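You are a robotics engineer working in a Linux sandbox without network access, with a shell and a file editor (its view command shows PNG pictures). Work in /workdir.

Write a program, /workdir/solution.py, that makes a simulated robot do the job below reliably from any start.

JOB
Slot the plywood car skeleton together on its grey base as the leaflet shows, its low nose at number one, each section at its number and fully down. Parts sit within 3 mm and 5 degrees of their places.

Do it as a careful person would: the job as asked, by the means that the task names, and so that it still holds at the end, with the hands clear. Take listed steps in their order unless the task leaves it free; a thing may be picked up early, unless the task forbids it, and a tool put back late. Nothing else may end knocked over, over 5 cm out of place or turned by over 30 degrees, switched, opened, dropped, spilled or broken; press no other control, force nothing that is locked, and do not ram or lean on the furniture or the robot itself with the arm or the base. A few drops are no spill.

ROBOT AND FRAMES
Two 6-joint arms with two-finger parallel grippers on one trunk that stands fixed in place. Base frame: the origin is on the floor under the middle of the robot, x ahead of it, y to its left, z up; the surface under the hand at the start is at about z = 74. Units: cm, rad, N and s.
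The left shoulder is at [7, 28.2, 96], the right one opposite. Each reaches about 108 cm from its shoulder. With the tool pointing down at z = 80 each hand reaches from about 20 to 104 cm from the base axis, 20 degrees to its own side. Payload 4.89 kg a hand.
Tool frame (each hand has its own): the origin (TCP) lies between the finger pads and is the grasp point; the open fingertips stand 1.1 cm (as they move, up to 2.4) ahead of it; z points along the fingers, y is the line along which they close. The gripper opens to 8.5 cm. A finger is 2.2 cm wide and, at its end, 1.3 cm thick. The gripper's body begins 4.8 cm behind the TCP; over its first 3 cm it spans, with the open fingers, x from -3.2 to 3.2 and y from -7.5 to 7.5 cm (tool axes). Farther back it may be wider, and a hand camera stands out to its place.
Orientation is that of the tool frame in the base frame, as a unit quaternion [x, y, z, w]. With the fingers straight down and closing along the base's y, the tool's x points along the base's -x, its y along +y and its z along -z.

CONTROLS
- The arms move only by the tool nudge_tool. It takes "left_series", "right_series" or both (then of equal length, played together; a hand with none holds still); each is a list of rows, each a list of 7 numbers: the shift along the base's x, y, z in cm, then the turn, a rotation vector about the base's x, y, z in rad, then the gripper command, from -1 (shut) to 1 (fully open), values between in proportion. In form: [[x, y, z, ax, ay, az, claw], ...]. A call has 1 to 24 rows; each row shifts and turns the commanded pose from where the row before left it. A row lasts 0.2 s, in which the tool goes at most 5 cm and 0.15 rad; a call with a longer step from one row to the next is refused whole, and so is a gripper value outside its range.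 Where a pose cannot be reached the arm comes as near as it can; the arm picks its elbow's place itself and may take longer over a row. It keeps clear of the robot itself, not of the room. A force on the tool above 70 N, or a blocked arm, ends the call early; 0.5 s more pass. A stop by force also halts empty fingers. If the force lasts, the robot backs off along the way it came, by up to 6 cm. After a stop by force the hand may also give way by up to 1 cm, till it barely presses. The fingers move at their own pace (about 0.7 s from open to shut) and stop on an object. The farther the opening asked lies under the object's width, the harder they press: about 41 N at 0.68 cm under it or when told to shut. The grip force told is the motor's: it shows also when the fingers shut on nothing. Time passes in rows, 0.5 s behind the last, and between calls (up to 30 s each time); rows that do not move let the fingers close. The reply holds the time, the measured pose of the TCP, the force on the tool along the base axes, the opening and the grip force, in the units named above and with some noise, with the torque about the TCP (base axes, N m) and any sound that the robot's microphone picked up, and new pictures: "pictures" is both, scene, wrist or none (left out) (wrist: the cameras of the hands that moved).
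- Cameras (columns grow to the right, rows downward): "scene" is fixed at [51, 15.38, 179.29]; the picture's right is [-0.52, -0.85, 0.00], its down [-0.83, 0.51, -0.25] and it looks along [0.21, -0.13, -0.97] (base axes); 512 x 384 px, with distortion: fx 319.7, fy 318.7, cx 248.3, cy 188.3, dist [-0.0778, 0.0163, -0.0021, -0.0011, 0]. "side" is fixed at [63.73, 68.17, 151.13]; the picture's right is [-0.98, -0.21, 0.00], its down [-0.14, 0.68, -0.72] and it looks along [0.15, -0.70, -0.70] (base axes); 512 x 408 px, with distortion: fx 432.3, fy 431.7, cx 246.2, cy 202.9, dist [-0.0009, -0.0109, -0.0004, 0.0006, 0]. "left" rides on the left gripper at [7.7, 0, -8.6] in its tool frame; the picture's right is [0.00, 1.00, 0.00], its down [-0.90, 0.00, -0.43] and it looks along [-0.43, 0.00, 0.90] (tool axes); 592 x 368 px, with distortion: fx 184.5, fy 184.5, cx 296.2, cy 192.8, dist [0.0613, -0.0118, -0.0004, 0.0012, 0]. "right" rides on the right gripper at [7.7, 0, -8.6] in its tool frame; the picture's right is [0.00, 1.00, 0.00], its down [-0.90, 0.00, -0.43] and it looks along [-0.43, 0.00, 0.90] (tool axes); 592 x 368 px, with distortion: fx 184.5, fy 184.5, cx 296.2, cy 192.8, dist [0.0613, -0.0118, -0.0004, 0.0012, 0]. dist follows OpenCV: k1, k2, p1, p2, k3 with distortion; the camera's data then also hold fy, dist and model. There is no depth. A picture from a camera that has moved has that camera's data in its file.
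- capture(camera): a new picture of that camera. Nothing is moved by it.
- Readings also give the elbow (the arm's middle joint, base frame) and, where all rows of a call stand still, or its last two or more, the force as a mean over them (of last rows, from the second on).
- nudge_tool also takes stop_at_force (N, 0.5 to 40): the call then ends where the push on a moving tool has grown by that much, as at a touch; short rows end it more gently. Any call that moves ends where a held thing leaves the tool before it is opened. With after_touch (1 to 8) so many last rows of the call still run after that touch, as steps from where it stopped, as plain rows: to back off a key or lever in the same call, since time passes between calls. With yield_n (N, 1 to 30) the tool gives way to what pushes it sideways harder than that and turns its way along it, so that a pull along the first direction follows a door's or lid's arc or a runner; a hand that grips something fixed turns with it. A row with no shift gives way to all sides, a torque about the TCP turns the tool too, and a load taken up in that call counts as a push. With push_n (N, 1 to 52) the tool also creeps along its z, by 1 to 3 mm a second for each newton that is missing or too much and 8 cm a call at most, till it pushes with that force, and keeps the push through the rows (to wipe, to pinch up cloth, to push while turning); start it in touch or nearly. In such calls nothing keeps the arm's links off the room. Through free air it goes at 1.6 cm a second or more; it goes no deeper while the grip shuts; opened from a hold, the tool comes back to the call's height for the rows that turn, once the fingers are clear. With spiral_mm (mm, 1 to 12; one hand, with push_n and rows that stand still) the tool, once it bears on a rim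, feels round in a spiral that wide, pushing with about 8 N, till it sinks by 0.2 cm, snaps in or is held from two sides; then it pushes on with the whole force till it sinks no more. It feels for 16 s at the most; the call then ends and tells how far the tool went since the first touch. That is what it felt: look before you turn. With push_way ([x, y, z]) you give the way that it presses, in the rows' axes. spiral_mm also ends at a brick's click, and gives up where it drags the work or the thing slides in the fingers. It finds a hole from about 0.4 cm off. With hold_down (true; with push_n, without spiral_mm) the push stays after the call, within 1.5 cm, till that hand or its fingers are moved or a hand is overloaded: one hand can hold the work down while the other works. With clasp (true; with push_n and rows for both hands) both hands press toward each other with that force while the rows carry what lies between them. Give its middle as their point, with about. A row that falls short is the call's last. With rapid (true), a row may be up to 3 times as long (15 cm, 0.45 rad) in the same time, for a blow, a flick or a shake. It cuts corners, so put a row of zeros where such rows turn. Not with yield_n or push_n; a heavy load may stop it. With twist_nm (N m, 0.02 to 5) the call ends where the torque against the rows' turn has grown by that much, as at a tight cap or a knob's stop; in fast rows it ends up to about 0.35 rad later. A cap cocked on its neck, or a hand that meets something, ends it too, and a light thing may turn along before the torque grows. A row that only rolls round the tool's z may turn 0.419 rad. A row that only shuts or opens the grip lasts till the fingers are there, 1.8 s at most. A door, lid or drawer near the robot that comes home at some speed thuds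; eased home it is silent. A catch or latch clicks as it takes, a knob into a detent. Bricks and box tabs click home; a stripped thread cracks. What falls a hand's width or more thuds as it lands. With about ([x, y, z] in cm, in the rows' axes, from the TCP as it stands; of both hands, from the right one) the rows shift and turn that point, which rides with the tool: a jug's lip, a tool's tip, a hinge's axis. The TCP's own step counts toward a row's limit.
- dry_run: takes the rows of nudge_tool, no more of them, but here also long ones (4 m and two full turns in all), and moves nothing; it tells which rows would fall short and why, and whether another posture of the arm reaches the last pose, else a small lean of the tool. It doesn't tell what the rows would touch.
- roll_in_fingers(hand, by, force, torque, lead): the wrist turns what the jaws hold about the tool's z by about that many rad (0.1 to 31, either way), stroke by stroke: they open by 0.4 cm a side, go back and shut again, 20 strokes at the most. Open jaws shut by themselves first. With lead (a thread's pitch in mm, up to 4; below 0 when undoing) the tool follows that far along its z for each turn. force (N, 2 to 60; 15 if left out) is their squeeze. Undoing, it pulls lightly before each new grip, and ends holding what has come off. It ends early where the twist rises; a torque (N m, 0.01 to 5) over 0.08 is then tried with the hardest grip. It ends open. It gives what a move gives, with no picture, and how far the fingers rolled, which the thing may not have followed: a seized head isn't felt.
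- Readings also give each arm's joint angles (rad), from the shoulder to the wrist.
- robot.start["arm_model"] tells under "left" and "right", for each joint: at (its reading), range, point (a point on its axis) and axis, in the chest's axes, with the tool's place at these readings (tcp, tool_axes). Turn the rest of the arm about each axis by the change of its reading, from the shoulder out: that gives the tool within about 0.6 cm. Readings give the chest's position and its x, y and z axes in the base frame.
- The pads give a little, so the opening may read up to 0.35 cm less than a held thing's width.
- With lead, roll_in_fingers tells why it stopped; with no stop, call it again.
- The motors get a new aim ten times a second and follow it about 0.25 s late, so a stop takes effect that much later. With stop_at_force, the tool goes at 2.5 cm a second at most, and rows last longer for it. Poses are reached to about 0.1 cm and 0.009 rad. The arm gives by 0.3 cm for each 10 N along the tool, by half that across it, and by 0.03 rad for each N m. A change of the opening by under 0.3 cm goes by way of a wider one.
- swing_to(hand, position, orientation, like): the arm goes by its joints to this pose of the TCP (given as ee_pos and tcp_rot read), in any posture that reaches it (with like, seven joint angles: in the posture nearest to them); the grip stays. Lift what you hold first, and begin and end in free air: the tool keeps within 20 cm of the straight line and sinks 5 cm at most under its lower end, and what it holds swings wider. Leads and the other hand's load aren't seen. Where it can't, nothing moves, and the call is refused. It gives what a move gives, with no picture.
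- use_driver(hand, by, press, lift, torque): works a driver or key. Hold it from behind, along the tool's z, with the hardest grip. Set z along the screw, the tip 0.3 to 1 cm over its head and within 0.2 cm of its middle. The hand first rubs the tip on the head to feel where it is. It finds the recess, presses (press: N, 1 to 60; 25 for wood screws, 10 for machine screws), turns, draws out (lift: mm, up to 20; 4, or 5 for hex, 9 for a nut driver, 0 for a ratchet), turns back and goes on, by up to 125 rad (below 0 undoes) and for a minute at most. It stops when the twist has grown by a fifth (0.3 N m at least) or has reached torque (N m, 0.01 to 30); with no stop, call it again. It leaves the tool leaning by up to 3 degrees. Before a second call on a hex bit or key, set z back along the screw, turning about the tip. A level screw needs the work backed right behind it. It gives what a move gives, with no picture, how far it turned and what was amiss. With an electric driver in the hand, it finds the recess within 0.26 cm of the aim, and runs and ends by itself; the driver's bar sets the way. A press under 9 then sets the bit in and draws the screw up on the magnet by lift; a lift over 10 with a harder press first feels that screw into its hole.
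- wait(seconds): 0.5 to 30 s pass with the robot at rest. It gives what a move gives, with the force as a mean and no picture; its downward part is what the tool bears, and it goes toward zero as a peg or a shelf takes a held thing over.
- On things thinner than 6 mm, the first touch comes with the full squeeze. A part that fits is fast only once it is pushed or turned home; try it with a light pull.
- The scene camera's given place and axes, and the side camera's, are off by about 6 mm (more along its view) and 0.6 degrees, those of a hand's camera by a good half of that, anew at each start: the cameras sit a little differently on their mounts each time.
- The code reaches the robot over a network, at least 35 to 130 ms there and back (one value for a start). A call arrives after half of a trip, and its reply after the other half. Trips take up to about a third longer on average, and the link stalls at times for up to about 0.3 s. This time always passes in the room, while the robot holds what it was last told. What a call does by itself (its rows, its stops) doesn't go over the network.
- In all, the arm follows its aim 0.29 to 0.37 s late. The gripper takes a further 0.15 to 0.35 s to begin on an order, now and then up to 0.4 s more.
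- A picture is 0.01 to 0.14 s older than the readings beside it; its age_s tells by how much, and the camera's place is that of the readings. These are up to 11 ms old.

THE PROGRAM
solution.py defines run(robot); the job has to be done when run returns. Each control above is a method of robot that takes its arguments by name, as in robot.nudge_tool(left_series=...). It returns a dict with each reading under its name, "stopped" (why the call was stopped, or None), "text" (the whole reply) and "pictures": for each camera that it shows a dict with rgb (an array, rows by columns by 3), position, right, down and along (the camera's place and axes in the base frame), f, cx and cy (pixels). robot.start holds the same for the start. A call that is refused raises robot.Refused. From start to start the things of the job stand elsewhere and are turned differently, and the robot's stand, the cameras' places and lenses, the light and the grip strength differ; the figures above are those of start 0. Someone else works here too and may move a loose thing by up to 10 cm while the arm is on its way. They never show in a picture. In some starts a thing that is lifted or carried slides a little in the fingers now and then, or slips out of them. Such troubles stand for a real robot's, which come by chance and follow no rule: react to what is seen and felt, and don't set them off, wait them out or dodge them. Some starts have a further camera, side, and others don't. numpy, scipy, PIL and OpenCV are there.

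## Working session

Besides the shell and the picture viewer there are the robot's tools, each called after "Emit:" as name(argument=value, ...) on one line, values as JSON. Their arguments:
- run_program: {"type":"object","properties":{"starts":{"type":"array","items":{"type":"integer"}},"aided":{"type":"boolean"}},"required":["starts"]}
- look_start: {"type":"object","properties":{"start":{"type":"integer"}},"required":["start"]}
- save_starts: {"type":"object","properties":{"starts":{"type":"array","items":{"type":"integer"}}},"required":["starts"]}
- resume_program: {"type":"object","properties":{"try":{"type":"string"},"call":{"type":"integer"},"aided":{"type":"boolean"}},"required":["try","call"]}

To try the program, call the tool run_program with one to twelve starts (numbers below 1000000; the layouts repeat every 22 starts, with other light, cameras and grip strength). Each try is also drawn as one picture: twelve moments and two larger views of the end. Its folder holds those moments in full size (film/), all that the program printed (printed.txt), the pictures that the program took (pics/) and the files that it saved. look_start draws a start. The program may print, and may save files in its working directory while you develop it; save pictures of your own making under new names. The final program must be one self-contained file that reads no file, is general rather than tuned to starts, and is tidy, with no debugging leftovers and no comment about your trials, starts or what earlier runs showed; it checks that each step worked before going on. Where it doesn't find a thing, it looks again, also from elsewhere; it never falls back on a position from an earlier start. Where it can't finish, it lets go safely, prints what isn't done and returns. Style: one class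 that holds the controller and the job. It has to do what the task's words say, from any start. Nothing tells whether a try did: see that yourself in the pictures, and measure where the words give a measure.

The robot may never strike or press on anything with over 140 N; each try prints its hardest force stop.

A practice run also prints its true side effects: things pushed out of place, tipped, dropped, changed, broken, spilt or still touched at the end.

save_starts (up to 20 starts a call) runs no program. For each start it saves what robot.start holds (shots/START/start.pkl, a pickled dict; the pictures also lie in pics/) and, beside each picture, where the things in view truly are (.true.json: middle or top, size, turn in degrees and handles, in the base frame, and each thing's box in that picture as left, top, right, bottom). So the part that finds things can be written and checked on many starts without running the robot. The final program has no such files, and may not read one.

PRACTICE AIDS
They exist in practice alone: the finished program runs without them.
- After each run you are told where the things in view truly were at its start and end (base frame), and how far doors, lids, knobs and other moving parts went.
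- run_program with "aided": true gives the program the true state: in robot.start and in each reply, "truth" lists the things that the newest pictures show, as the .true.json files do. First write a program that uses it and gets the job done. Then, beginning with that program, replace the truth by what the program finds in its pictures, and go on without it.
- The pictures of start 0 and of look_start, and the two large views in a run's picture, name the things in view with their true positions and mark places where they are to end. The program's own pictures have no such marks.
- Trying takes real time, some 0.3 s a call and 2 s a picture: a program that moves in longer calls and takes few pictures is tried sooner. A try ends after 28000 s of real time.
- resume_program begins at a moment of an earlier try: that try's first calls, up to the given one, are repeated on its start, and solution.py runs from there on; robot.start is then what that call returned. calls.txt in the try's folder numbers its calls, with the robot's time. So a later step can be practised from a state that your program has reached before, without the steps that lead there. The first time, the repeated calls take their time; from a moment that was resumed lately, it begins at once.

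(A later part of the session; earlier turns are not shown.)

```bash
cd /workdir; cat src/z_dev.py src/zz_drops.txt mk.sh mkdrop.sh; for s in 13 8 15; do echo "=== $s"; grep -n -E "==|!!|DROP" runs/020_start$s/log.txt | head -60; done
```

```text
# ---- dev logging
import time as _time, traceback as _tb, json as _json, pickle as _pk
np.set_printoptions(precision=2, suppress=True, linewidth=200)
_LOG = []; _B = [None]; _N = [0]; _VIEWS = []
def _log(*a):
    _LOG.append(' '.join(str(x) for x in a))
    with open('log.txt', 'a') as f: f.write(_LOG[-1] + '\n')
def _k(P):
    Q = inv(_B[0].kit) @ P
    return f'{Q[:3,3]} x{Q[:3,0].round(2).tolist()} y{Q[:3,1].round(2).tolist()} z{Q[:3,2].round(2).tolist()}'
class _Spy:
    def __init__(s, robot): s.r = robot; s.start = robot.start; s.Refused = robot.Refused
    def __getattr__(s, name):
        f = getattr(s.r, name)
        def g(**k):
            _N[0] += 1
            r = f(**k)
            if name == 'capture':
                _log(f'#{_N[0]} capture {k["camera"]}')
                s.truth = r.get('truth')
                return r
            hs = [h for h in HANDS if h + '_series' in k] or [_B[0].holder() or 'left']
            h = hs[0]; rows = np.array(k.get(h + '_series', [[0] * 7]))
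            ex = [l[:170] for l in r['text'].split('\n') if not l.startswith(('left_', 'right_', 'chest', 'time', 'truth')) and 'joints allow' not in l]
            o = {a: b for a, b in k.items() if 'series' not in a}
            _log(f'#{_N[0]} t{r["time"]:.0f} {h[0].upper()} n{len(rows)} d{rows[:,:3].sum(0)} r{norm(rows[:,3:6].sum(0)):.3f} g{(rows[-1,6]+1)*4.25:.1f} {o or ""} -> {carry(inv(_B[0].kit), r[h+"_ee_pos"])} F{r.get(h+"_mean force",r[h+"_wrist_force"])} T{r[h+"_ft_torque"]} o{r[h+"_opening"]} {r[h+"_grip_force"]}N', *ex)
            return r
        return g
_OV = [0]
def _overlay(views, outline, frames, tag):
    for v, fr in list(zip(views, frames))[:3]:
        e = outline(inv(fr)[:3, 3]); p = pixels(v, carry(fr, e[:, 0]))
        if not np.isfinite(p).all(): continue
        H, W = v.image.shape[:2]
        lo = np.clip(p.min(0) - 25, 0, (W - 40, H - 40)).astype(int); hi = np.maximum(np.clip(p.max(0) + 25, 0, (W, H)).astype(int), lo + 40)
        z = max(1, min(5, int(900 / (hi - lo).max())))
        im = cv2.resize(v.image[lo[1]:hi[1], lo[0]:hi[0]].astype(np.uint8), None, fx=z, fy=z, interpolation=cv2.INTER_CUBIC)
        for q in (p - lo + 0.5) * z - 0.5: cv2.circle(im, tuple(int(round(c)) for c in q), 1, (255, 0, 255), -1)
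        _OV[0] += 1
        cv2.imwrite(f'ov_{_N[0]:03d}_{_OV[0]}_{tag}.jpg', im[:, :, ::-1])
def _wrapfit(name, outl):
    f = globals()[name]
    def g(views, *a, **k):
        pose, share = f(views, *a, **k)
        vs = views if isinstance(views, list) else [views]
        guess = [x for x in a if isinstance(x, np.ndarray)][0]; d = inv(guess) @ pose
        nm = getattr(a[0], 'name', '')
        if name != 'fit_wheel' or len(vs) == 1 or share > 0.6:
            _log(f'   {name} {nm} share {np.round(1.0 * share, 2)} moved {d[:3,3]} {np.degrees(rotvec(d))}', f'misfit {misfit(a[0], pose, guess):.2f}' if nm else '', 'at', _k(pose) if name != 'fit_base' else '')
        if len(vs) <= 3 and outl: _overlay(vs, lambda eye: outl(a, eye), [inv(v.pose) @ pose for v in vs], name[4:])
        if name == 'fit_facing':
            kit, sh = fit_pose(_B[0].screened(vs), base_outline, _B[0].kit, (1.0, 1.0, 0, 0, 0, 0.03), (0.8, 0.5, 0.3, 0.2, 0.2)); d = inv(_B[0].kit) @ kit
            _log(f'     base in that view {sh} {d[:2,3]} {np.degrees(rotvec(d))[2]:.2f}')
        return pose, share
    globals()[name] = g
_wrapfit('fit_facing', lambda a, eye: plate_outline(a[0], eye))
_wrapfit('fit_plate', lambda a, eye: plate_outline(a[0], eye))
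_wrapfit('fit_standing', lambda a, eye: crest_outline(a[0], eye))
_wrapfit('fit_wheel', lambda a, eye: wheel_outline(eye))
_wrapfit('fit_base', None)
def _wrapplan(name):
    f = globals()[name]
    def g(*a, **k):
        t = _time.process_time(); p = f(*a, **k)
        if name == 'match_crest': _log(f'   match_crest {a[1].name} {p[0]:.2f}')
        elif name == 'locate_plate': _log(f'   {name} {p[0]:.2f} {_k(p[1])} ({_time.process_time()-t:.0f}s)')
        elif p is None: _log(f'   {name} None ({_time.process_time()-t:.0f}s)')
        else: _log(f'   {name} ({_time.process_time()-t:.0f}s)', *[f'{n}={np.round(v,1) if isinstance(v,float) else v}' for n, v in vars(p).items() if not isinstance(v, np.ndarray)], 'grip', p.grip[:3, 3], p.grip[:3, 2])
        return p
    globals()[name] = g
for _n in ('plan_plate', 'plan_handover', 'plan_wheel', 'locate_plate', 'match_crest'): _wrapplan(_n)
def _wrapstep(name):
    f = getattr(SkeletonBuilder, name)
    def g(self, *a, **k):
        _log('==', name, *[getattr(x, 'name', x) for x in a if not isinstance(x, (list, np.ndarray))])
        try: return f(self, *a, **k)
        except Exception as e:
            _log('!!', name, repr(e)[:200]); raise
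    setattr(SkeletonBuilder, name, g)
for _n in [n for n in vars(SkeletonBuilder) if n.startswith(('place_', 'find_', 'put_', 'hand_over', 'inspect', 'survey'))]: _wrapstep(_n)
_look = SkeletonBuilder.look
def _looked(self, camera):
    _VIEWS.append((_N[0] + 1, camera, self.opening(camera) if camera in HANDS else None)); return _look(self, camera)
SkeletonBuilder.look = _looked
def run(robot):
    _LOG.clear(); _N[0] = 0; _VIEWS.clear()
    b = _B[0] = SkeletonBuilder(_Spy(robot))
    try: b.build()
    except Exception:
        _log(_tb.format_exc()); print(_tb.format_exc()[-300:])
    finally:
        _log('kit', b.kit[:3, 3], rotvec(b.kit)[2])
        _pk.dump(dict(kit=b.kit, mounts=b.mounts, arms=b.arms, plates=b.profiles + b.sections, pockets=b.pockets, loose=b.loose_wheels, views=_VIEWS), open('state.pkl', 'wb'))
        open('log.txt', 'w').write('\n'.join(_LOG) + '\n')
        print('calls', _N[0], 'time', b.readings['time'], *[l[3:100].replace('RuntimeError', '') for l in _LOG if l.startswith(('!! place', '!! insp', '!! put', '!! surv', 'DROP'))][:10], sep=' | ')

# ---- dev: practise recovery by opening the fingers on the way
_DROP = {}; _RNG = [None]
_travel = SkeletonBuilder.travel
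def _travel_drop(b, hand, target, gape=None):
    load = b.loads[hand]; name = getattr(load, 'name', 'wheel')
    if not load or _DROP.get(name, 0) <= 0: return _travel(b, hand, target, gape)
    _DROP[name] -= 1
    arm, start = b.arms[hand], b.pose(hand)
    top = b.raised(hand, start)
    way = [within_reach(arm, p) for p in between(arm, start, top, 3.0)]
    n0 = len(way)
    way += [b.raised(hand, p) for p in between(arm, top, b.raised(hand, target), 3.0, 0.14)]
    poses = [start] + way + [way[-1]] * 2
    steps = [np.append(e[:3, 3] - s[:3, 3], rotvec(e @ inv(s))) for s, e in zip(poses, poses[1:])]
    steps = [st / c for st in steps for c in [int(max(norm(st[:3]) / 4.95, norm(st[3:]) / 0.148)) + 1] for _ in range(c)]
    k = _RNG[0].integers(max(n0 - 2, 0), len(steps) - 2)
    g = min((b.opening(hand) + 0.6) / 4.25 - 1, 1)
    rows = [list(map(float, st)) + [-1.0 if i < k else float(g)] for i, st in enumerate(steps[:k + 5])]
    _log('   DROP', name, k, n0, len(steps))
    for f in range(0, len(rows), 24): b.readings = b.robot.nudge_tool(**{hand + '_series': rows[f:f + 24]})
    b.play(hand, [STILL] * 6)
SkeletonBuilder.travel = _travel_drop
_unf = SkeletonBuilder.unfinished; _bld = SkeletonBuilder.build
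def _build(b):
    rng = _RNG[0] = np.random.default_rng(int(abs(b.readings['left_ee_pos'][0]) * 1000) + _SEED)
    _DROP.clear(); keep = 13
    if _MODE == 'A':
        keep = 2
        for p in b.profiles: _DROP[p.name] = 1
    elif _MODE == 'B':
        keep = 6; _DROP['wheel'] = 2
    elif _MODE == 'C':
        for i in rng.permutation(7)[:2]: _DROP[b.sections[i].name] = 1
    names = [p.name for p in (b.profiles + b.pockets + b.sections)[:keep]]
    SkeletonBuilder.unfinished = lambda s: [x for x in _unf(s) if x[1].name in names]
    _bld(b); b.look('scene')
SkeletonBuilder.build = _build
#!/bin/sh
# mk.sh [final]
cd /workdir
if [ "$1" = final ]; then cat src/[a-y]_*.py > solution.py; else cat src/[a-z]_*.py > solution.py; fi
python3 -m py_compile solution.py && wc -l solution.py
#!/bin/sh
# mkdrop.sh MODE SEED
cd /workdir; ./mk.sh; printf "\n_MODE='$1'; _SEED=$2\n" >> solution.py; cat src/zz_drops.txt >> solution.py; python3 -m py_compile solution.py
=== 13
1:== survey
2:== find_base
57:== find_wheels
62:== place_plate the far side profile
72:   DROP the far side profile 6 5 11
75:!! place_plate RuntimeError('it slipped out of the fingers')
76:== find_plate the far side profile
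108:== inspect
129:== find_wheels
138:== place_plate the far side profile
148:!! place_plate RuntimeError('it slipped out of the fingers')
149:== find_plate the far side profile
179:== inspect
200:== find_wheels
211:== place_plate the far side profile
219:== hand_over functools.partial(<function plan_insertion at 0x7fd971db58a0>, [namespace(pose=array([[  1.  ,  -0.  ,   0.  , 122.97],
3012:!! hand_over RuntimeError('it slipped out of the fingers')
3013:!! place_plate RuntimeError('it slipped out of the fingers')
3014:== find_plate the far side profile
3094:!! find_plate RuntimeError('it was not found')
3095:== find_plate the far side profile
3174:!! find_plate RuntimeError('it was not found')
3175:== find_plate the far side profile
3254:!! find_plate RuntimeError('it was not found')
3255:== find_plate the far side profile
3334:!! find_plate RuntimeError('it was not found')
3335:== find_plate the far side profile
3414:!! find_plate RuntimeError('it was not found')
3415:== put_back
=== 8
1:== survey
2:== find_base
57:== find_wheels
62:== place_plate the far side profile
72:   DROP the far side profile 8 5 11
75:!! place_plate RuntimeError('it slipped out of the fingers')
76:== find_plate the far side profile
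107:== inspect
128:== find_wheels
138:== place_plate the far side profile
146:== hand_over functools.partial(<function plan_insertion at 0x7f6362a758a0>, [namespace(pose=array([[  1.  ,   0.  ,   0.  , 123.03],
2982:== place_plate the near side profile
2992:   DROP the near side profile 7 5 15
2995:!! place_plate RuntimeError('it slipped out of the fingers')
2996:== find_plate the near side profile
3076:== inspect
3101:== find_wheels
3110:== place_plate the near side profile
3118:!! place_plate RuntimeError('it slipped out of the fingers')
3119:== find_plate the near side profile
3190:== inspect
3214:== find_wheels
3223:== place_plate the near side profile
3261:!! place_plate RuntimeError('it does not sit in its place')
3262:== find_plate the near side profile
3282:== put_back
=== 15
1:== survey
2:== find_base
57:== find_wheels
62:== place_plate the far side profile
71:   DROP the far side profile 4 5 11
74:!! place_plate RuntimeError('it slipped out of the fingers')
75:== find_plate the far side profile
101:== inspect
122:== find_wheels
131:== place_plate the far side profile
165:== place_plate the near side profile
175:   DROP the near side profile 6 5 15
178:!! place_plate RuntimeError('it slipped out of the fingers')
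179:== find_plate the near side profile
212:== inspect
236:== find_wheels
245:== place_plate the near side profile
254:== hand_over functools.partial(<function plan_insertion at 0x7f322fa498a0>, [namespace(pose=array([[  1.  ,  -0.  ,   0.  , 123.03],
3053:!! hand_over RuntimeError('it slipped out of the fingers')
3054:!! place_plate RuntimeError('it slipped out of the fingers')
3055:== find_plate the near side profile
3134:== inspect
3158:== find_wheels
3167:== place_plate the near side profile
3201:== put_back
```

```bash
cd /workdir; sed -n 138,148p runs/020_start13/log.txt | cut -c1-330; echo; sed -n 211,218p runs/020_start13/log.txt | cut -c1-330; sed -n 2998,3013p runs/020_start13/log.txt | cut -c1-330; echo; echo 8; sed -n 3110,3118p runs/020_start8/log.txt | cut -c1-330; echo 15;  sed -n 245,253p runs/020_start15/log.txt | cut -c1-330;  sed -n 3035,3054p runs/020_start15/log.txt | cut -c1-330
```

```text
== place_plate the far side profile
   plan_plate (1s) cost=12.0 width=0.4 gape=2.1 hand=left grip [ 2.1   0.   11.33] [ 0.  0. -1.]
#80 t165 L n14 d[ 9.75 11.61 -0.46] r1.583 g2.1  -> [ 0.86  2.57 16.92] F[0.1, 1.6, 0.6] T[0.01, 0.01, 0.03] o2.15 0.1N
#81 t167 L n6 d[ 0.03  0.07 -2.72] r0.000 g2.1 {'stop_at_force': 5} -> [ 0.96  2.7  14.06] F[-0.9, 0.2, -0.2] T[0.01, -0.01, -0.02] o2.15 0.1N
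#82 t171 L n16 d[-0.07 -0.06 -7.86] r0.000 g2.1 {'stop_at_force': 5} -> [1.04 2.71 6.4 ] F[-0.2, -1.2, 0.4] T[0.01, -0.01, 0.04] o2.15 0.0N
#83 t172 L n6 d[ 1.81 -0.07 -2.2 ] r0.000 g2.1 {'stop_at_force': 5} -> [2.75 2.58 4.07] F[-0.2, -0.2, 0.3] T[0.01, 0.0, 0.03] o2.15 0.0N
#84 t174 L n1 d[0. 0. 0.] r0.000 g0.0  -> [2.76 2.57 4.67] F[0.85, -0.15, 4.75] T[0.12, -0.86, -0.11] o0.97 34.7N
#85 t176 L n6 d[0.  0.  2.8] r0.000 g0.0 {'stop_at_force': 15} -> [2.7  2.73 6.91] F[0.6, 1.3, 2.7] T[-0.12, -0.28, 0.03] o0.41 31.4N
#86 t178 L n13 d[ 1.3  -0.7  18.61] r0.787 g0.0  -> [ 3.    2.57 23.08] F[0.1, 0.1, -0.9] T[-0.05, 0.03, 0.03] o0.01 26.1N stopped in row 9 (left hand): the held thing left the tool; the commanded pose is now the measured one
#87 t180 L n1 d[0 0 0] r0.000 g4.2 {'seconds': 1.5} -> [ 2.96  2.52 23.05] F[-0.12, 0.03, 0.02] T[0.0, 0.01, 0.0] o0.01 26.3N
!! place_plate RuntimeError('it slipped out of the fingers')

== place_plate the far side profile
   plan_plate (0s) cost=0.2 width=6.6 gape=8.0 hand=left goal=None grip [14.7  -0.72  3.3 ] [ 0.  1. -0.]
#121 t260 L n17 d[14.19 26.13 -2.16] r1.664 g8.0  -> [ 5.63 17.1  15.14] F[-0.2, -0.5, -0.3] T[-0.03, -0.02, 0.02] o8.03 0.0N
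#122 t261 L n2 d[-0.28  0.12 -0.82] r0.000 g8.0 {'stop_at_force': 5} -> [ 5.08 17.19 14.35] F[1.0, 0.7, -0.3] T[0.01, 0.03, 0.01] o8.03 0.0N
#123 t265 L n17 d[ 0.27  0.03 -8.03] r0.000 g8.0 {'stop_at_force': 5} -> [ 5.26 17.16  6.33] F[-0.1, 0.7, 0.3] T[0.0, 0.03, 0.01] o8.03 0.0N
#124 t267 L n6 d[ 0.1   0.06 -2.81] r0.000 g8.0 {'stop_at_force': 5} -> [ 5.48 17.18  3.49] F[-0.1, 0.5, 0.4] T[0.01, -0.03, 0.0] o8.03 0.0N
#125 t269 L n1 d[0. 0. 0.] r0.000 g0.0  -> [ 5.46 17.15  3.52] F[-0.13, 0.18, 0.01] T[0.02, 0.02, -0.05] o6.46 34.7N
#126 t271 L n6 d[0.  0.  2.8] r0.000 g0.0 {'stop_at_force': 15} -> [ 5.53 17.25  6.38] F[0.2, 0.4, -0.1] T[0.01, 0.03, 0.02] o6.4 33.8N
       [ 0.  ,  0.  ,  1.  , -1.2 ],
       [ 0.  ,  0.  ,  0.  ,  1.  ]]), held=array([[-1.  ,  0.  , -0.  , 14.63],
       [ 0.  ,  0.  ,  1.  , -3.3 ],
       [ 0.  ,  1.  , -0.  ,  0.72],
       [ 0.  ,  0.  ,  0.  ,  1.  ]]), resting=False, placed=np.False_, setbacks=['it slipped out of the fingers', 'it slipped out of the fingers'], origin=array([[ 0.  ,  0.  , -1.  , 80.6 ],
       [ 1.  , -0.  ,  0.  ,  3.01],
       [-0.  , -1.  , -0.  , 78.85],
       [ 0.  ,  0.  ,  0.  ,  1.  ]])), [array([[-0.  , -1.  ,  0.  , 75.98],
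       [ 1.  , -0.  ,  0.  ,  0.49],
       [ 0.  ,  0.  ,  1.  , 76.02],
       [ 0.  ,  0.  ,  0.  ,  1.  ]])]) <function SkeletonBuilder.place_plate.<locals>.<lambda> at 0x7fd971e16200>
   plan_handover (0s) cost=0.5 width=0.4 gape=2.6 grip [ 2.1   0.   11.33] [ 0.  0. -1.]
#127 t274 L n19 d[-19.64 -12.5   24.3 ] r1.333 g0.0  -> [-5.61 10.43 24.29] F[-0.6, 0.0, 0.2] T[-0.01, 0.04, 0.02] o0.0 28.3N heard: thud stopped in row 14 (left hand): the held thing left the tool; the commanded pose is now the measured one
#128 t276 L n1 d[0 0 0] r0.000 g4.2 {'seconds': 1.5} -> [-5.58 10.39 24.29] F[0.07, -0.02, -0.31] T[-0.02, 0.02, 0.03] o0.0 28.1N
!! hand_over RuntimeError('it slipped out of the fingers')
!! place_plate RuntimeError('it slipped out of the fingers')

8
== place_plate the near side profile
   plan_plate (24s) cost=19.9 width=0.4 gape=3.1 hand=left grip [15.52  0.    7.48] [-0.34  0.   -0.94]
#172 t399 L n19 d[16.92 24.55 -0.72] r1.844 g3.1  -> [ 8.   15.58 16.63] F[-0.4, 0.8, 0.2] T[0.01, 0.0, -0.01] o3.07 0.1N
#173 t403 L n17 d[-0.03 -0.1  -8.38] r0.000 g3.1 {'stop_at_force': 5} -> [ 8.02 15.27  8.42] F[0.0, -0.1, 0.4] T[-0.01, 0.0, 0.01] o3.07 0.1N
#174 t405 L n6 d[-0.41  0.21 -2.94] r0.000 g3.1 {'stop_at_force': 5} -> [ 7.55 15.58  5.35] F[-0.3, -0.4, 0.0] T[0.0, -0.03, 0.04] o3.07 0.0N
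#175 t406 L n1 d[0. 0. 0.] r0.000 g0.0  -> [ 7.72 15.6   5.61] F[2.5, 0.22, 2.54] T[0.06, -0.33, -0.43] o0.93 24.0N
#176 t408 L n6 d[0.  0.  2.8] r0.000 g0.0 {'stop_at_force': 15} -> [ 7.65 15.53  6.32] F[-1.0, -0.2, 0.4] T[-0.01, 0.0, 0.01] o0.0 19.1N stopped in row 4 (left hand): the held thing left the tool; the commanded pose is now the measured one
#177 t410 L n1 d[0 0 0] r0.000 g4.2 {'seconds': 1.5} -> [ 7.64 15.52  6.32] F[0.07, 0.05, 0.02] T[-0.02, 0.04, 0.03] o0.0 19.4N
!! place_plate RuntimeError('it slipped out of the fingers')
15
== place_plate the near side profile
   plan_plate (0s) cost=0.2 width=6.6 gape=8.0 hand=left goal=None grip [14.7   0.72  3.3 ] [ 0. -1. -0.]
#142 t278 R n16 d[-27.84   1.2    3.57] r1.605 g8.5  -> [-20.17 -36.34  25.94] F[0.3, -1.2, 0.4] T[-0.01, 0.01, 0.01] o8.5 0.1N
#143 t282 L n14 d[ 34.01 -41.65 -10.84] r1.793 g8.0  -> [14.02 14.01 15.03] F[0.3, 0.4, -0.1] T[-0.03, 0.03, -0.04] o8.04 0.0N
#144 t283 L n4 d[-0.04  0.15 -1.85] r0.000 g8.0 {'stop_at_force': 5} -> [13.99 14.08 13.22] F[0.2, -0.6, -0.7] T[-0.02, -0.01, -0.01] o8.04 0.1N
#145 t287 L n17 d[-0.01  0.09 -8.04] r0.000 g8.0 {'stop_at_force': 5} -> [13.98 14.28  5.32] F[-0.5, -0.5, 0.1] T[-0.01, 0.02, 0.01] o8.04 0.1N
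#146 t289 L n6 d[-0.04 -0.13 -2.94] r0.000 g8.0 {'stop_at_force': 5} -> [13.96 14.19  2.16] F[0.4, -0.3, 0.0] T[0.01, -0.01, -0.01] o8.04 0.2N
#147 t291 L n1 d[0. 0. 0.] r0.000 g0.0  -> [13.97 14.19  2.2 ] F[0.07, -0.15, 0.08] T[-0.06, -0.01, 0.0] o6.45 20.0N
#148 t293 L n6 d[0.  0.  2.8] r0.000 g0.0 {'stop_at_force': 15} -> [13.91 14.07  5.05] F[-0.1, -1.2, -1.6] T[0.05, 0.02, 0.0] o6.39 19.8N
       [  0.98,   0.  ,   0.22, -10.4 ],
       [  0.  ,   1.  ,  -0.02,  77.67],
       [  0.  ,   0.  ,   0.  ,   1.  ]]), home=array([[-0.  , -1.  ,  0.  , 20.58],
       [ 1.  , -0.  ,  0.  ,  0.04],
       [ 0.  ,  0.  ,  1.  , -1.2 ],
       [ 0.  ,  0.  ,  0.  ,  1.  ]]), held=array([[-1.  , -0.  , -0.  , 14.73],
       [-0.  ,  0.  , -1.  ,  3.3 ],
       [ 0.  , -1.  , -0.  ,  0.54],
       [ 0.  ,  0.  ,  0.  ,  1.  ]]), resting=False, placed=np.False_, setbacks=['it slipped out of the fingers'], origin=array([[ -0.22,   0.02,   0.98,  85.9 ],
       [  0.98,   0.  ,   0.22, -10.4 ],
       [  0.  ,   1.  ,  -0.02,  77.67],
       [  0.  ,   0.  ,   0.  ,   1.  ]])), [array([[-0.  , -1.  ,  0.  , 70.04],
       [ 1.  , -0.  ,  0.  , -9.49],
       [ 0.  ,  0.  ,  1.  , 75.99],
       [ 0.  ,  0.  ,  0.  ,  1.  ]])]) <function SkeletonBuilder.place_plate.<locals>.<lambda> at 0x7f32302a0a40>
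   plan_handover (0s) cost=0.5 width=0.4 gape=2.6 grip [ 2.1   0.   11.33] [ 0.  0. -1.]
#149 t296 L n24 d[-18.23  -1.61  25.12] r1.866 g0.0  -> [ 8.06 13.79 20.78] F[0.7, 0.3, 0.1] T[-0.06, 0.0, 0.0] o1.47 0.2N stopped in row 12 (left hand): the held thing left the tool; the commanded pose is now the measured one
#150 t298 L n1 d[0 0 0] r0.000 g4.2 {'seconds': 1.5} -> [ 8.01 13.7  20.78] F[-0.08, -0.05, -0.19] T[0.01, -0.01, -0.01] o0.01 16.3N
!! hand_over RuntimeError('it slipped out of the fingers')
!! place_plate RuntimeError('it slipped out of the fingers')
```

```bash
cd /workdir; cat src/b_see.py src/c_kit.py src/d_wheel.py
```

```text
def gripper_boxes(opening):
    """The hand as boxes in the tool frame, each as two opposite corners; the first ten are the fingers."""
    tip, pad = fingertips(opening), opening / 2
    knuckle = np.interp(opening, (2.0, 5.0), (-0.3, -2.2))
    finger = [((-1.1, pad, tip - 3.8), (1.1, pad + 0.7, tip)),
              ((-1.1, pad + 0.7, tip - 3.8), (1.1, pad + 1.3, tip - 0.6)),
              ((-1.5, pad + 0.7, -4.8), (1.5, pad + 3.65, knuckle)),
              ((-2.0, pad + 0.7, -4.8), (2.0, pad + 3.65, knuckle - 1.5)),
              ((-2.0, 5.7, -7.7), (2.0, 7.5, -3.6))]
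    body = [((-2.0, -5.7, -7.7), (2.0, 5.7, -4.8)), ((-5.0, -1.5, -13.0), (-2.7, 1.5, -7.2)),
            ((-4.2, -4.5, -17.0), (4.2, 4.5, -7.7)), ((5.4, -2.6, -12.0), (10.2, 2.6, -7.0)),
            ((-5.5, -5.5, -29.0), (5.5, 5.5, -17.0))]
    return np.concatenate([finger, np.multiply(finger, (1, -1, 1)), body])


@lru_cache
def gripper_points(opening):
    """Points that outline the hand, and the extra room that each should have."""
    points, room = [], []
    for index, box in enumerate(gripper_boxes(opening)):
        spacing, sides, extra = (0.45, 2, 0.0) if index < 10 else (1.6, 1, 0.5)
        grid = np.array(list(product(*(np.linspace(a, b, int(abs(b - a) / spacing) + 2) for a, b in box.T))))
        points.append(grid[np.isclose(grid[:, None], box).any(1).sum(1) >= sides])
        room += [extra] * len(points[-1])
    return np.concatenate(points), np.array(room)


def hand_cloud(pose, opening):
    """The hand at a pose as a cloud of balls: rows of a centre and a radius."""
    points, room = gripper_points(round(opening, 1))
    return np.c_[carry(pose, points), room]


def arm_cloud(arm, pose, opening):
    """The hand with its wrist and half of its forearm, as a cloud of balls."""
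    outer, middle, inner = posture(arm, pose)[2]
    bulge = np.sqrt(max(arm.length ** 2 - inner @ inner, 0.0)) * unit(np.cross(np.cross(inner, UP), inner))
    links = np.linspace([outer, middle, inner], [middle, inner, (3 * inner + bulge) / 4], 5).reshape(-1, 3)
    return np.r_[hand_cloud(pose, opening), np.c_[arm.shoulder + links, np.full(len(links), ARM_RADIUS)]]


def within_reach(arm, pose):
    """The pose, drawn toward the shoulder as far as the arm's reach demands."""
    inward = unit((arm.shoulder - pose[:3, 3]) * (1, 1, 0))
    drawn = (shift(*way * inward) @ pose for way in np.arange(0, 15, 0.1))
    return next((near for near in drawn if posture(arm, near)[0] >= 0.1), pose)


# ------------------------------------------------------------------ pictures

FAR = 1000.0


def make_view(camera, picture, opening=None):
    """A picture with its camera; for a hand's camera the fingers are masked out."""
    pose = shift(*picture["position"])
    axes = np.transpose([picture["right"], picture["down"], picture["along"]])
    pose[:3, :3] = Rotation.from_matrix(axes).as_matrix()
    view = SimpleNamespace(
        camera=camera, pose=pose, image=picture["rgb"].astype(np.float32),
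        focal=np.array([picture["f"], picture.get("fy", picture["f"])]),
        centre=np.array([picture["cx"], picture["cy"]]), dist=picture.get("dist", np.zeros(5)))
    free = np.zeros(view.image.shape[:2], np.uint8)
    free[2:-2, 2:-2] = 1
    if opening is not None:
        lens = shift(*CAMERA_PLACE) @ turn("y", -CAMERA_SLANT) @ turn("z", 90)
        for box in gripper_boxes(opening)[:11]:
            corners = carry(inv(lens), list(product(*box.T)))
            cv2.fillConvexPoly(free, cv2.convexHull(pixels(view, corners).astype(np.int32)), 0)
        free = cv2.erode(free, np.ones((9, 9), np.uint8))
    view.free, view.depth = free.astype(np.float32), np.full(free.shape, FAR, np.float32)
    return view


def pixels(view, points):
    """Where points given in the camera's frame show in its picture."""
    flat = points[..., :2] / np.maximum(points[..., 2:], 0.45 * norm(points[..., :2], axis=-1, keepdims=True) + 1e-6)
    x, y = flat[..., 0], flat[..., 1]
    k1, k2, p1, p2, k3 = view.dist
    r2 = x * x + y * y
    gain = 1 + r2 * (k1 + r2 * (k2 + r2 * k3))
    bent = np.stack([x * gain + 2 * p1 * x * y + p2 * (r2 + 2 * x * x),
                     y * gain + 2 * p2 * x * y + p1 * (r2 + 2 * y * y)], -1)
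    return bent * view.focal + view.centre


def sample(image, places, border=cv2.BORDER_CONSTANT):
    """The image's values at pixel places, which may come in any shape."""
    flat = places.reshape(-1, 2).astype(np.float32)
    table = np.resize(flat, (len(flat) // 1024 + 1, 1024, 2))
    values = cv2.remap(image, table, None, cv2.INTER_LINEAR, borderMode=border)
    return values.reshape((-1,) + image.shape[2:])[:len(flat)].reshape(places.shape[:-1] + image.shape[2:])


def in_sight(view, places, ranges):
    """Whether nothing known covers what lies at these pixel places and ranges."""
    return (sample(view.free, places) > 0.9) & (sample(view.depth, places) > ranges - 0.6)


def look_up(view, points):
    """The colours that a view shows at places in the base frame, and whether it shows them."""
    local = carry(inv(view.pose), points)
    places = pixels(view, local)
    return sample(view.image, places), in_sight(view, places, norm(local, axis=-1))


def depth_map(view, points, spread):
    """For each pixel, the range of the nearest of the points that show within a square around it."""
    local = carry(inv(view.pose), np.reshape(points, (-1, 3)))
    columns, rows = np.round(pixels(view, local)).astype(int).T + 1
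    depth = np.full(np.add(view.free.shape, 2), FAR, np.float32)
    np.minimum.at(depth, (rows.clip(0, depth.shape[0] - 1), columns.clip(0, depth.shape[1] - 1)), norm(local, axis=1))
    return cv2.erode(depth[1:-1, 1:-1], np.ones((spread, spread)))


def veiled(view, plates):
    """The view with the plates standing in the way of what lies behind them."""
    faces = [carry(plate.pose, plate.face) for plate in plates] + [np.zeros((0, 3))]
    return altered(view, depth=depth_map(view, np.concatenate(faces), 5))


def lattice(xs, ys, z=0.0):
    return np.stack(np.meshgrid(xs, ys, [z], indexing="ij"), -1)[:, :, 0].astype(float)


def circle(count):
    angles = np.arange(count) * 2 * np.pi / count
    return np.stack([np.cos(angles), np.sin(angles), 0 * angles], -1)


def chroma(colours):
    return colours - np.mean(colours, axis=-1, keepdims=True)


def edge_points(points, along, outward, step=(0, 0, 0)):
    """Points of an outline with its direction, its outside and the colour step met going out.

    A step of zero stands for any change of colour.
    """
    return np.stack(np.broadcast_arrays(points, along, outward, unit(np.asarray(step, float))), 1)


def find_edges(view, seen_as, edges, reach):
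    """Looks across each point of an outline for the edge; seen_as is its frame in the camera's."""
    points, along, outward, step = edges.transpose(1, 0, 2)
    local = carry(seen_as, points)
    places = pixels(view, local)
    normals = unit(pixels(view, carry(seen_as, points + 0.01 * along)) - places)[:, ::-1] * (1, -1)
    outside = pixels(view, carry(seen_as, points + 0.01 * outward)) - places
    normals *= np.sign(np.sum(normals * outside, 1, keepdims=True))
    span = np.maximum(reach * view.focal[0] / np.maximum(local[:, 2:], 1.0), 1.5)
    offsets = np.arange(-np.ceil(span.max()) - 1, np.ceil(span.max()) + 1.1, 0.5)
    line = places[:, None] + normals[:, None] * offsets[:, None]
    rise = sample(view.image, line + normals[:, None]) - sample(view.image, line - normals[:, None])
    strength = np.where(step.any(1)[:, None], np.einsum("nsc,nc->ns", rise, step), norm(rise, axis=2))
    peak = (strength >= np.roll(strength, 1, 1)) & (strength >= np.roll(strength, -1, 1))
    rank = peak * strength * (np.abs(offsets) <= span) * (1 - 0.4 * (offsets / span) ** 2)
    best, rows = np.clip(rank.argmax(1), 2, len(offsets) - 3), np.arange(len(points))
    before, top, after = (strength[rows, best + k] for k in (-2, 0, 2))
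    offset = offsets[best] + np.clip(0.5 * (after - before) / np.maximum(2 * top - before - after, 1e-3), -0.5, 0.5)
    shown = (in_sight(view, line, norm(local, axis=1, keepdims=True)) | (np.abs(offsets) > span + 1)).all(1)
    light = np.clip(sample(view.image, places).mean(1) / 100, 0.4, 1.0)
    weight = shown * np.clip((rank[rows, best] / light - 4) / 16, 0, 1)
    return SimpleNamespace(points=points, places=places + normals * offset[:, None], normals=normals,
                           weight=weight, shown=shown, span=span[:, 0])


def fit_edges(views, outline, placing, spread, reaches):
    """Fits parameters so that an outline lies on the edges in the views.

    placing(params, view) is the outline's frame in that camera's, outline(eye) gives the
    edges seen from a place in that frame, spread is how far each parameter may be off.
    Returns the parameters and, for each view, the share of the shown outline that fits.
    """
    params, spread = np.zeros(len(spread)), np.asarray(spread, float)
    for reach in reaches:
        frames = [placing(params, view) for view in views]
        found = [find_edges(view, frame, outline(inv(frame)[:3, 3]), reach) for view, frame in zip(views, frames)]

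        def misses(values):
            return [np.sum((pixels(view, carry(placing(values, view), edge.points)) - edge.places) * edge.normals, 1)
                    for view, edge in zip(views, found)]

        weight = np.concatenate([edge.weight for edge in found])
        scale = np.concatenate([0.25 * edge.span for edge in found])
        miss = np.concatenate(misses(params))
        slopes = np.transpose([np.concatenate(misses(params + change)) - miss
                               for change in 0.01 * np.diag(spread)]) / 0.01
        change = np.zeros(len(spread))
        for loose in (4, 2, 1.5, 1, 1, 1):
            trust = weight / (1 + ((miss + slopes @ change) / (loose * scale)) ** 2) ** 2
            change = -np.linalg.solve((slopes.T * trust) @ slopes + np.eye(len(spread)),
                                      (slopes.T * trust) @ miss + params / spread)
        params = params + change * spread
    shares = [np.sum((edge.weight > 0.3) & (np.abs(miss) < 0.7)) / max(edge.shown.sum(), 0.3 * len(miss), 1)
              for edge, miss in zip(found, misses(params))]
    return params, np.array(shares)


def mean_of_best(shares, count):
    return np.sort(shares)[-count:].mean()


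def nudged(values):
    """The pose made of three shifts and a rotation vector."""
    return shift(*values[:3]) @ twist(values[3:6])


def fit_pose(views, outline, guess, spread, reaches, height=0.0):
    """The pose near a guess that fits an outline to the views, and the share of it that fits in each.

    spread is how far the guess may be off along and about its own axes, taken at a height over its origin.
    """
    free = np.eye(6)[np.flatnonzero(spread)]

    def pose(params):
        return guess @ shift(z=height) @ nudged(params @ free) @ shift(z=-height)

    params, shares = fit_edges(views, outline, lambda params, view: inv(view.pose) @ pose(params), free @ spread, reaches)
    return pose(params), shares


# ------------------------------------------------------------------- the kit

TOLERANCE = 0.28
BASE_TOP = 76.0
TABLE, BOARD = -2.0, -1.2
BASE_HALF = (9.08, 18.18)
BOARD_CORNERS = np.array([(-10.15, -31.0), (24.35, 38.0)])
STATIONS = 12.6 - 4.2 * np.arange(7)
NUMBER_X, NUMBER_RADIUS = -7.89, 0.96
NUMBER_COLOURS = np.array([(235, 80, 75), (245, 160, 95), (245, 235, 100), (105, 190, 100),
                           (80, 120, 215), (160, 90, 180), (70, 70, 70)], float)
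CAR_X, FORK_HEIGHT = 1.0, 2.6
POCKETS = [(CAR_X + x, y) for x in (6.4, -6.4) for y in (10.5, -10.5)]
WHEEL_HOLDERS = [(x, -26.0) for x in (-5.0, 3.0, 11.0, 19.0)]
PROFILE_HOLDERS = (15.1, 20.6)
SECTION_HOLDERS = [(-7.0 + 4.7 * k, 29.0) for k in range(7)]
LENGTHWISE = turn("z", 90)
GREY, WOOD = np.array([128.0, 128.0, 130.0]), np.array([215.0, 182.0, 135.0])


def base_outline(eye):
    """The rims of the coloured numbers, and the sides of the plate that stand out against the board."""
    rim = circle(16)
    edges = [edge_points((NUMBER_X, y, 0.03) + NUMBER_RADIUS * rim, np.cross(UP, rim), rim, chroma(GREY - colour))
             for y, colour in zip(STATIONS, NUMBER_COLOURS[:6])]
    for axis, sign in product((0, 1), (1, -1)):
        if sign * eye[axis] < BASE_HALF[axis]:
            out, along = sign * np.eye(3)[axis], np.eye(3)[1 - axis]
            steps = np.arange(-15.0, 15.1) if axis == 0 else np.r_[-6:-3.4:0.5, 0:2.1:0.5, 5.5:6.6:0.5]
            points = BASE_HALF[axis] * out + steps[:, None] * along - 0.06 * UP
            edges.append(edge_points(points, along, out, chroma(WOOD - GREY)))
    return np.concatenate(edges)


def match_base(view, around, radius, yaws, grain):
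    """The best match of the plate's drawing in a view seen from above: its score and frame."""
    def tints(colours):
        logs = np.log(colours + 20)
        return (chroma(logs) + 0.08 * logs).astype(np.float32)

    xs, ys = np.arange(-10, 11.5, grain), np.arange(-20.5, 20.6, grain)
    x, y, _ = lattice(xs, ys).transpose(2, 0, 1)
    drawing = np.where(((np.abs(x) < BASE_HALF[0]) & (np.abs(y) < BASE_HALF[1]))[..., None], GREY, WOOD)
    for station, colour in zip(STATIONS, NUMBER_COLOURS):
        drawing[np.hypot(x - NUMBER_X, y - station) < NUMBER_RADIUS] = colour
    area = lattice(np.arange(xs[0] - radius, xs[-1] + radius, grain), np.arange(ys[0] - radius, ys[-1] + radius, grain))
    matches = []
    for yaw in yaws:
        frame = around @ turn("z", yaw)
        colours, shown = look_up(view, carry(frame, area))
        picture = tints(np.where(shown[..., None], colours, (WOOD + GREY) / 2))
        scores = cv2.matchTemplate(picture, tints(drawing), cv2.TM_CCOEFF_NORMED)
        i, j = np.unravel_index(scores.argmax(), scores.shape)
        matches.append((scores[i, j], frame @ shift(i * grain - radius, j * grain - radius)))
    return max(matches, key=first)


def calibrate(views, kit):
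    """The base's frame and each camera's true seat on its mount, from views of the base."""
    cameras = sorted({view.camera for view in views})

    def frame(params):
        return kit @ shift(*params[:3]) @ twist(params[3] * UP)

    def mount(params, camera):
        return nudged(params[4 + 6 * cameras.index(camera):])

    spread = [2.0, 2.0, 1.0, 0.1]
    for camera in cameras:
        spread += [0.4, 0.4, 0.7] + [0.007] * 3 if camera in HANDS else [0.8, 0.8, 1.5] + [0.015] * 3
    params, shares = fit_edges(
        views, base_outline, lambda params, view: inv(view.pose @ mount(params, view.camera)) @ frame(params),
        spread, (2.5, 1.8, 1.2, 0.8, 0.5, 0.3, 0.2, 0.2))
    return frame(params), {camera: mount(params, camera) for camera in cameras}, shares


def fit_base(views, guess):
    """The base's frame after it has slid a little, and whether the views bear that out."""
    kit, shares = fit_pose(views, base_outline, guess, (1.0, 1.0, 0, 0, 0, 0.03), (1.2, 0.8, 0.5, 0.3, 0.2, 0.2))
    return kit, mean_of_best(shares, 2) > 0.62


# -------------------------------------------------------------------- wheels

RADIUS, HALF_TREAD, FILLET, HUB, HUB_FACE = 2.7, 0.7, 0.25, 1.81, 0.7
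AXLE = np.array([0.0, 1.0, 0.0])


def support(place):
    """The height of what lies under places of the kit frame."""
    flat = np.asarray(place)[..., :2]
    on_board = ((flat > BOARD_CORNERS[0]) & (flat < BOARD_CORNERS[1])).all(-1)
    return np.where((np.abs(flat) < BASE_HALF).all(-1), 0.0, np.where(on_board, BOARD, TABLE))


def wheel_rims(eye, count):
    """Spokes' directions, and for each eye the face (1 or -1) whose rim is the outline there."""
    spokes = circle(count)[:, [0, 2, 1]]
    near = np.where(eye[..., 1:2] > 0, 1.0, -1.0)
    return spokes, near, np.where(eye @ spokes.T > RADIUS, -near, near)


def wheel_outline(eye):
    """The dark tyre with its rounded rims against the surroundings, and the light hub inside it."""
    spokes, near, face = wheel_rims(eye, 48)
    hub = edge_points(HUB * spokes + HUB_FACE * near * AXLE, np.cross(spokes, AXLE), spokes, -WOOD)
    if abs(eye[1]) < HALF_TREAD:
        facing = spokes @ eye > RADIUS
        spokes, face = np.concatenate([spokes, spokes[facing]]), np.concatenate([face, -face[facing]])
    along, sides = np.cross(spokes, AXLE), face[:, None] * AXLE
    core = (RADIUS - FILLET) * spokes + (HALF_TREAD - FILLET) * sides
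    outward = unit(np.cross(along, core - eye))
    outward *= np.sign(np.sum(outward * (spokes + sides), 1, keepdims=True))
    tyre = edge_points(core + FILLET * outward, along, outward, (1, 1, 1))
    return np.concatenate([tyre, hub]) if abs(eye[1]) - HALF_TREAD > 0.12 * norm(eye) else tyre


def wheel_scores(views, poses):
    """How much the views show a wheel at each pose, from about -1 to 1."""
    axes, centres = poses[:, :3, :3], poses[:, :3, 3]
    total, weights = np.zeros(len(poses)), np.full(len(poses), 0.3)
    for view in views:
        eye = view.pose[:3, 3]
        used = look_up(view, centres)[1]
        if not used.any():
            continue
        local = np.einsum("nji,nj->ni", axes[used], eye - centres[used])
        spokes, near, face = wheel_rims(local, 10)
        sides = face[..., None] * AXLE
        rings = np.array([(RADIUS - 0.45) * spokes + 0.3 * sides, (RADIUS + 0.5) * spokes + 1.2 * sides,
                          1.0 * spokes + HALF_TREAD * near[..., None] * AXLE])
        (tyre, around, hub), shown = look_up(view, rings @ axes[used].transpose(0, 2, 1) + centres[used, None])
        dark = np.log(tyre[..., 0] + 10)
        outline = np.clip((np.log(around[..., 0] + 10) - dark) / 0.5, -1, 1).mean(1)
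        middle = np.clip((hub[..., 0] - hub[..., 2] - tyre[..., 0] + tyre[..., 2]) / 30, -1, 1).mean(1)
        facing = np.clip(2 * np.abs(unit(local)[:, 1]) - 0.4, 0, 1)
        brown = np.clip((tyre[..., 0] - tyre[..., 2]) / (tyre[..., 0] + 10) / 0.4, 0, 1).mean(1)
        weight = shown.all((0, 2)) * np.clip(view.focal[0] / norm(local, axis=1) / 4, 0, 1.5)
        total[used] += weight * ((outline + facing * middle) / (1 + facing) - 0.5 * brown)
        weights[used] += weight
    return total / weights


def spot_wheels(views, kit):
    """Poses of what may be standing or lying wheels on the table."""
    grid = lattice(np.arange(-12.5, 40.5, 0.5), np.arange(-39.0, 53.0, 0.5))
    grid[..., 2] = support(grid)
    standing = [shift(z=RADIUS) @ turn("z", yaw) for yaw in range(0, 180, 15)]
    wheels = []
    for stances, tyre in ((standing, [(0, 0, 2 * RADIUS - 0.5)]),
                          ([shift(z=HALF_TREAD) @ turn("x", 90)], 2.25 * circle(6) + 1.2 * UP)):
        points, total, weights = carry(kit, grid[:, :, None] + tyre), 0.0, 0.3
        for view in views:
            colours, shown = look_up(view, points)
            darkness = np.clip(np.log(np.percentile(view.image[::4, ::4, 0], 80) / (colours[..., 0] + 1)), 0, 1.5)
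            total, weights = total + np.sum(darkness * shown, -1), weights + shown.sum(-1)
        darkness = total / weights
        dark = (darkness > 0.4) & (darkness > cv2.dilate(darkness, np.ones((7, 7))) - 0.15)
        places = grid[dark][np.argsort(-darkness[dark])[:2500]]
        poses = (kit @ np.reshape([shift(*place) for place in places], (-1, 1, 4, 4)) @ stances).reshape(-1, 4, 4)
        scores = wheel_scores(views, poses)
        for _ in range(8):
            if scores.max(initial=0) > 0.25:
                wheels.append(poses[scores.argmax()])
                scores[norm(poses[:, :2, 3] - wheels[-1][:2, 3], axis=1) < 2.6] = 0
    return wheels


def fit_wheel(views, guess, slack, rise, tilt):
    """A wheel's pose fitted to the views, and the share of its outline that fits in the best of them.

    slack, rise and tilt are how far the guess may be off on the level, in height and in slope.
    """
    def pose(params):
        return shift(*params[:3]) @ spun(guess, params[3:] - (params[3:] @ guess[:3, 1]) * guess[:3, 1])

    params, shares = fit_edges(views, wheel_outline, lambda params, view: inv(view.pose) @ pose(params),
                               (slack, slack, rise, tilt, tilt, 0.3), (slack, 0.6, 0.4, 0.3, 0.2))
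    return pose(params), mean_of_best(shares, 2)


def is_lying(wheel):
    return abs(wheel[2, 1]) > 0.7


def is_seated(wheel, seat):
    return norm((wheel - seat)[:3, 3]) < TOLERANCE and norm(np.cross(wheel[:3, 1], seat[:3, 1])) < np.radians(5)
```

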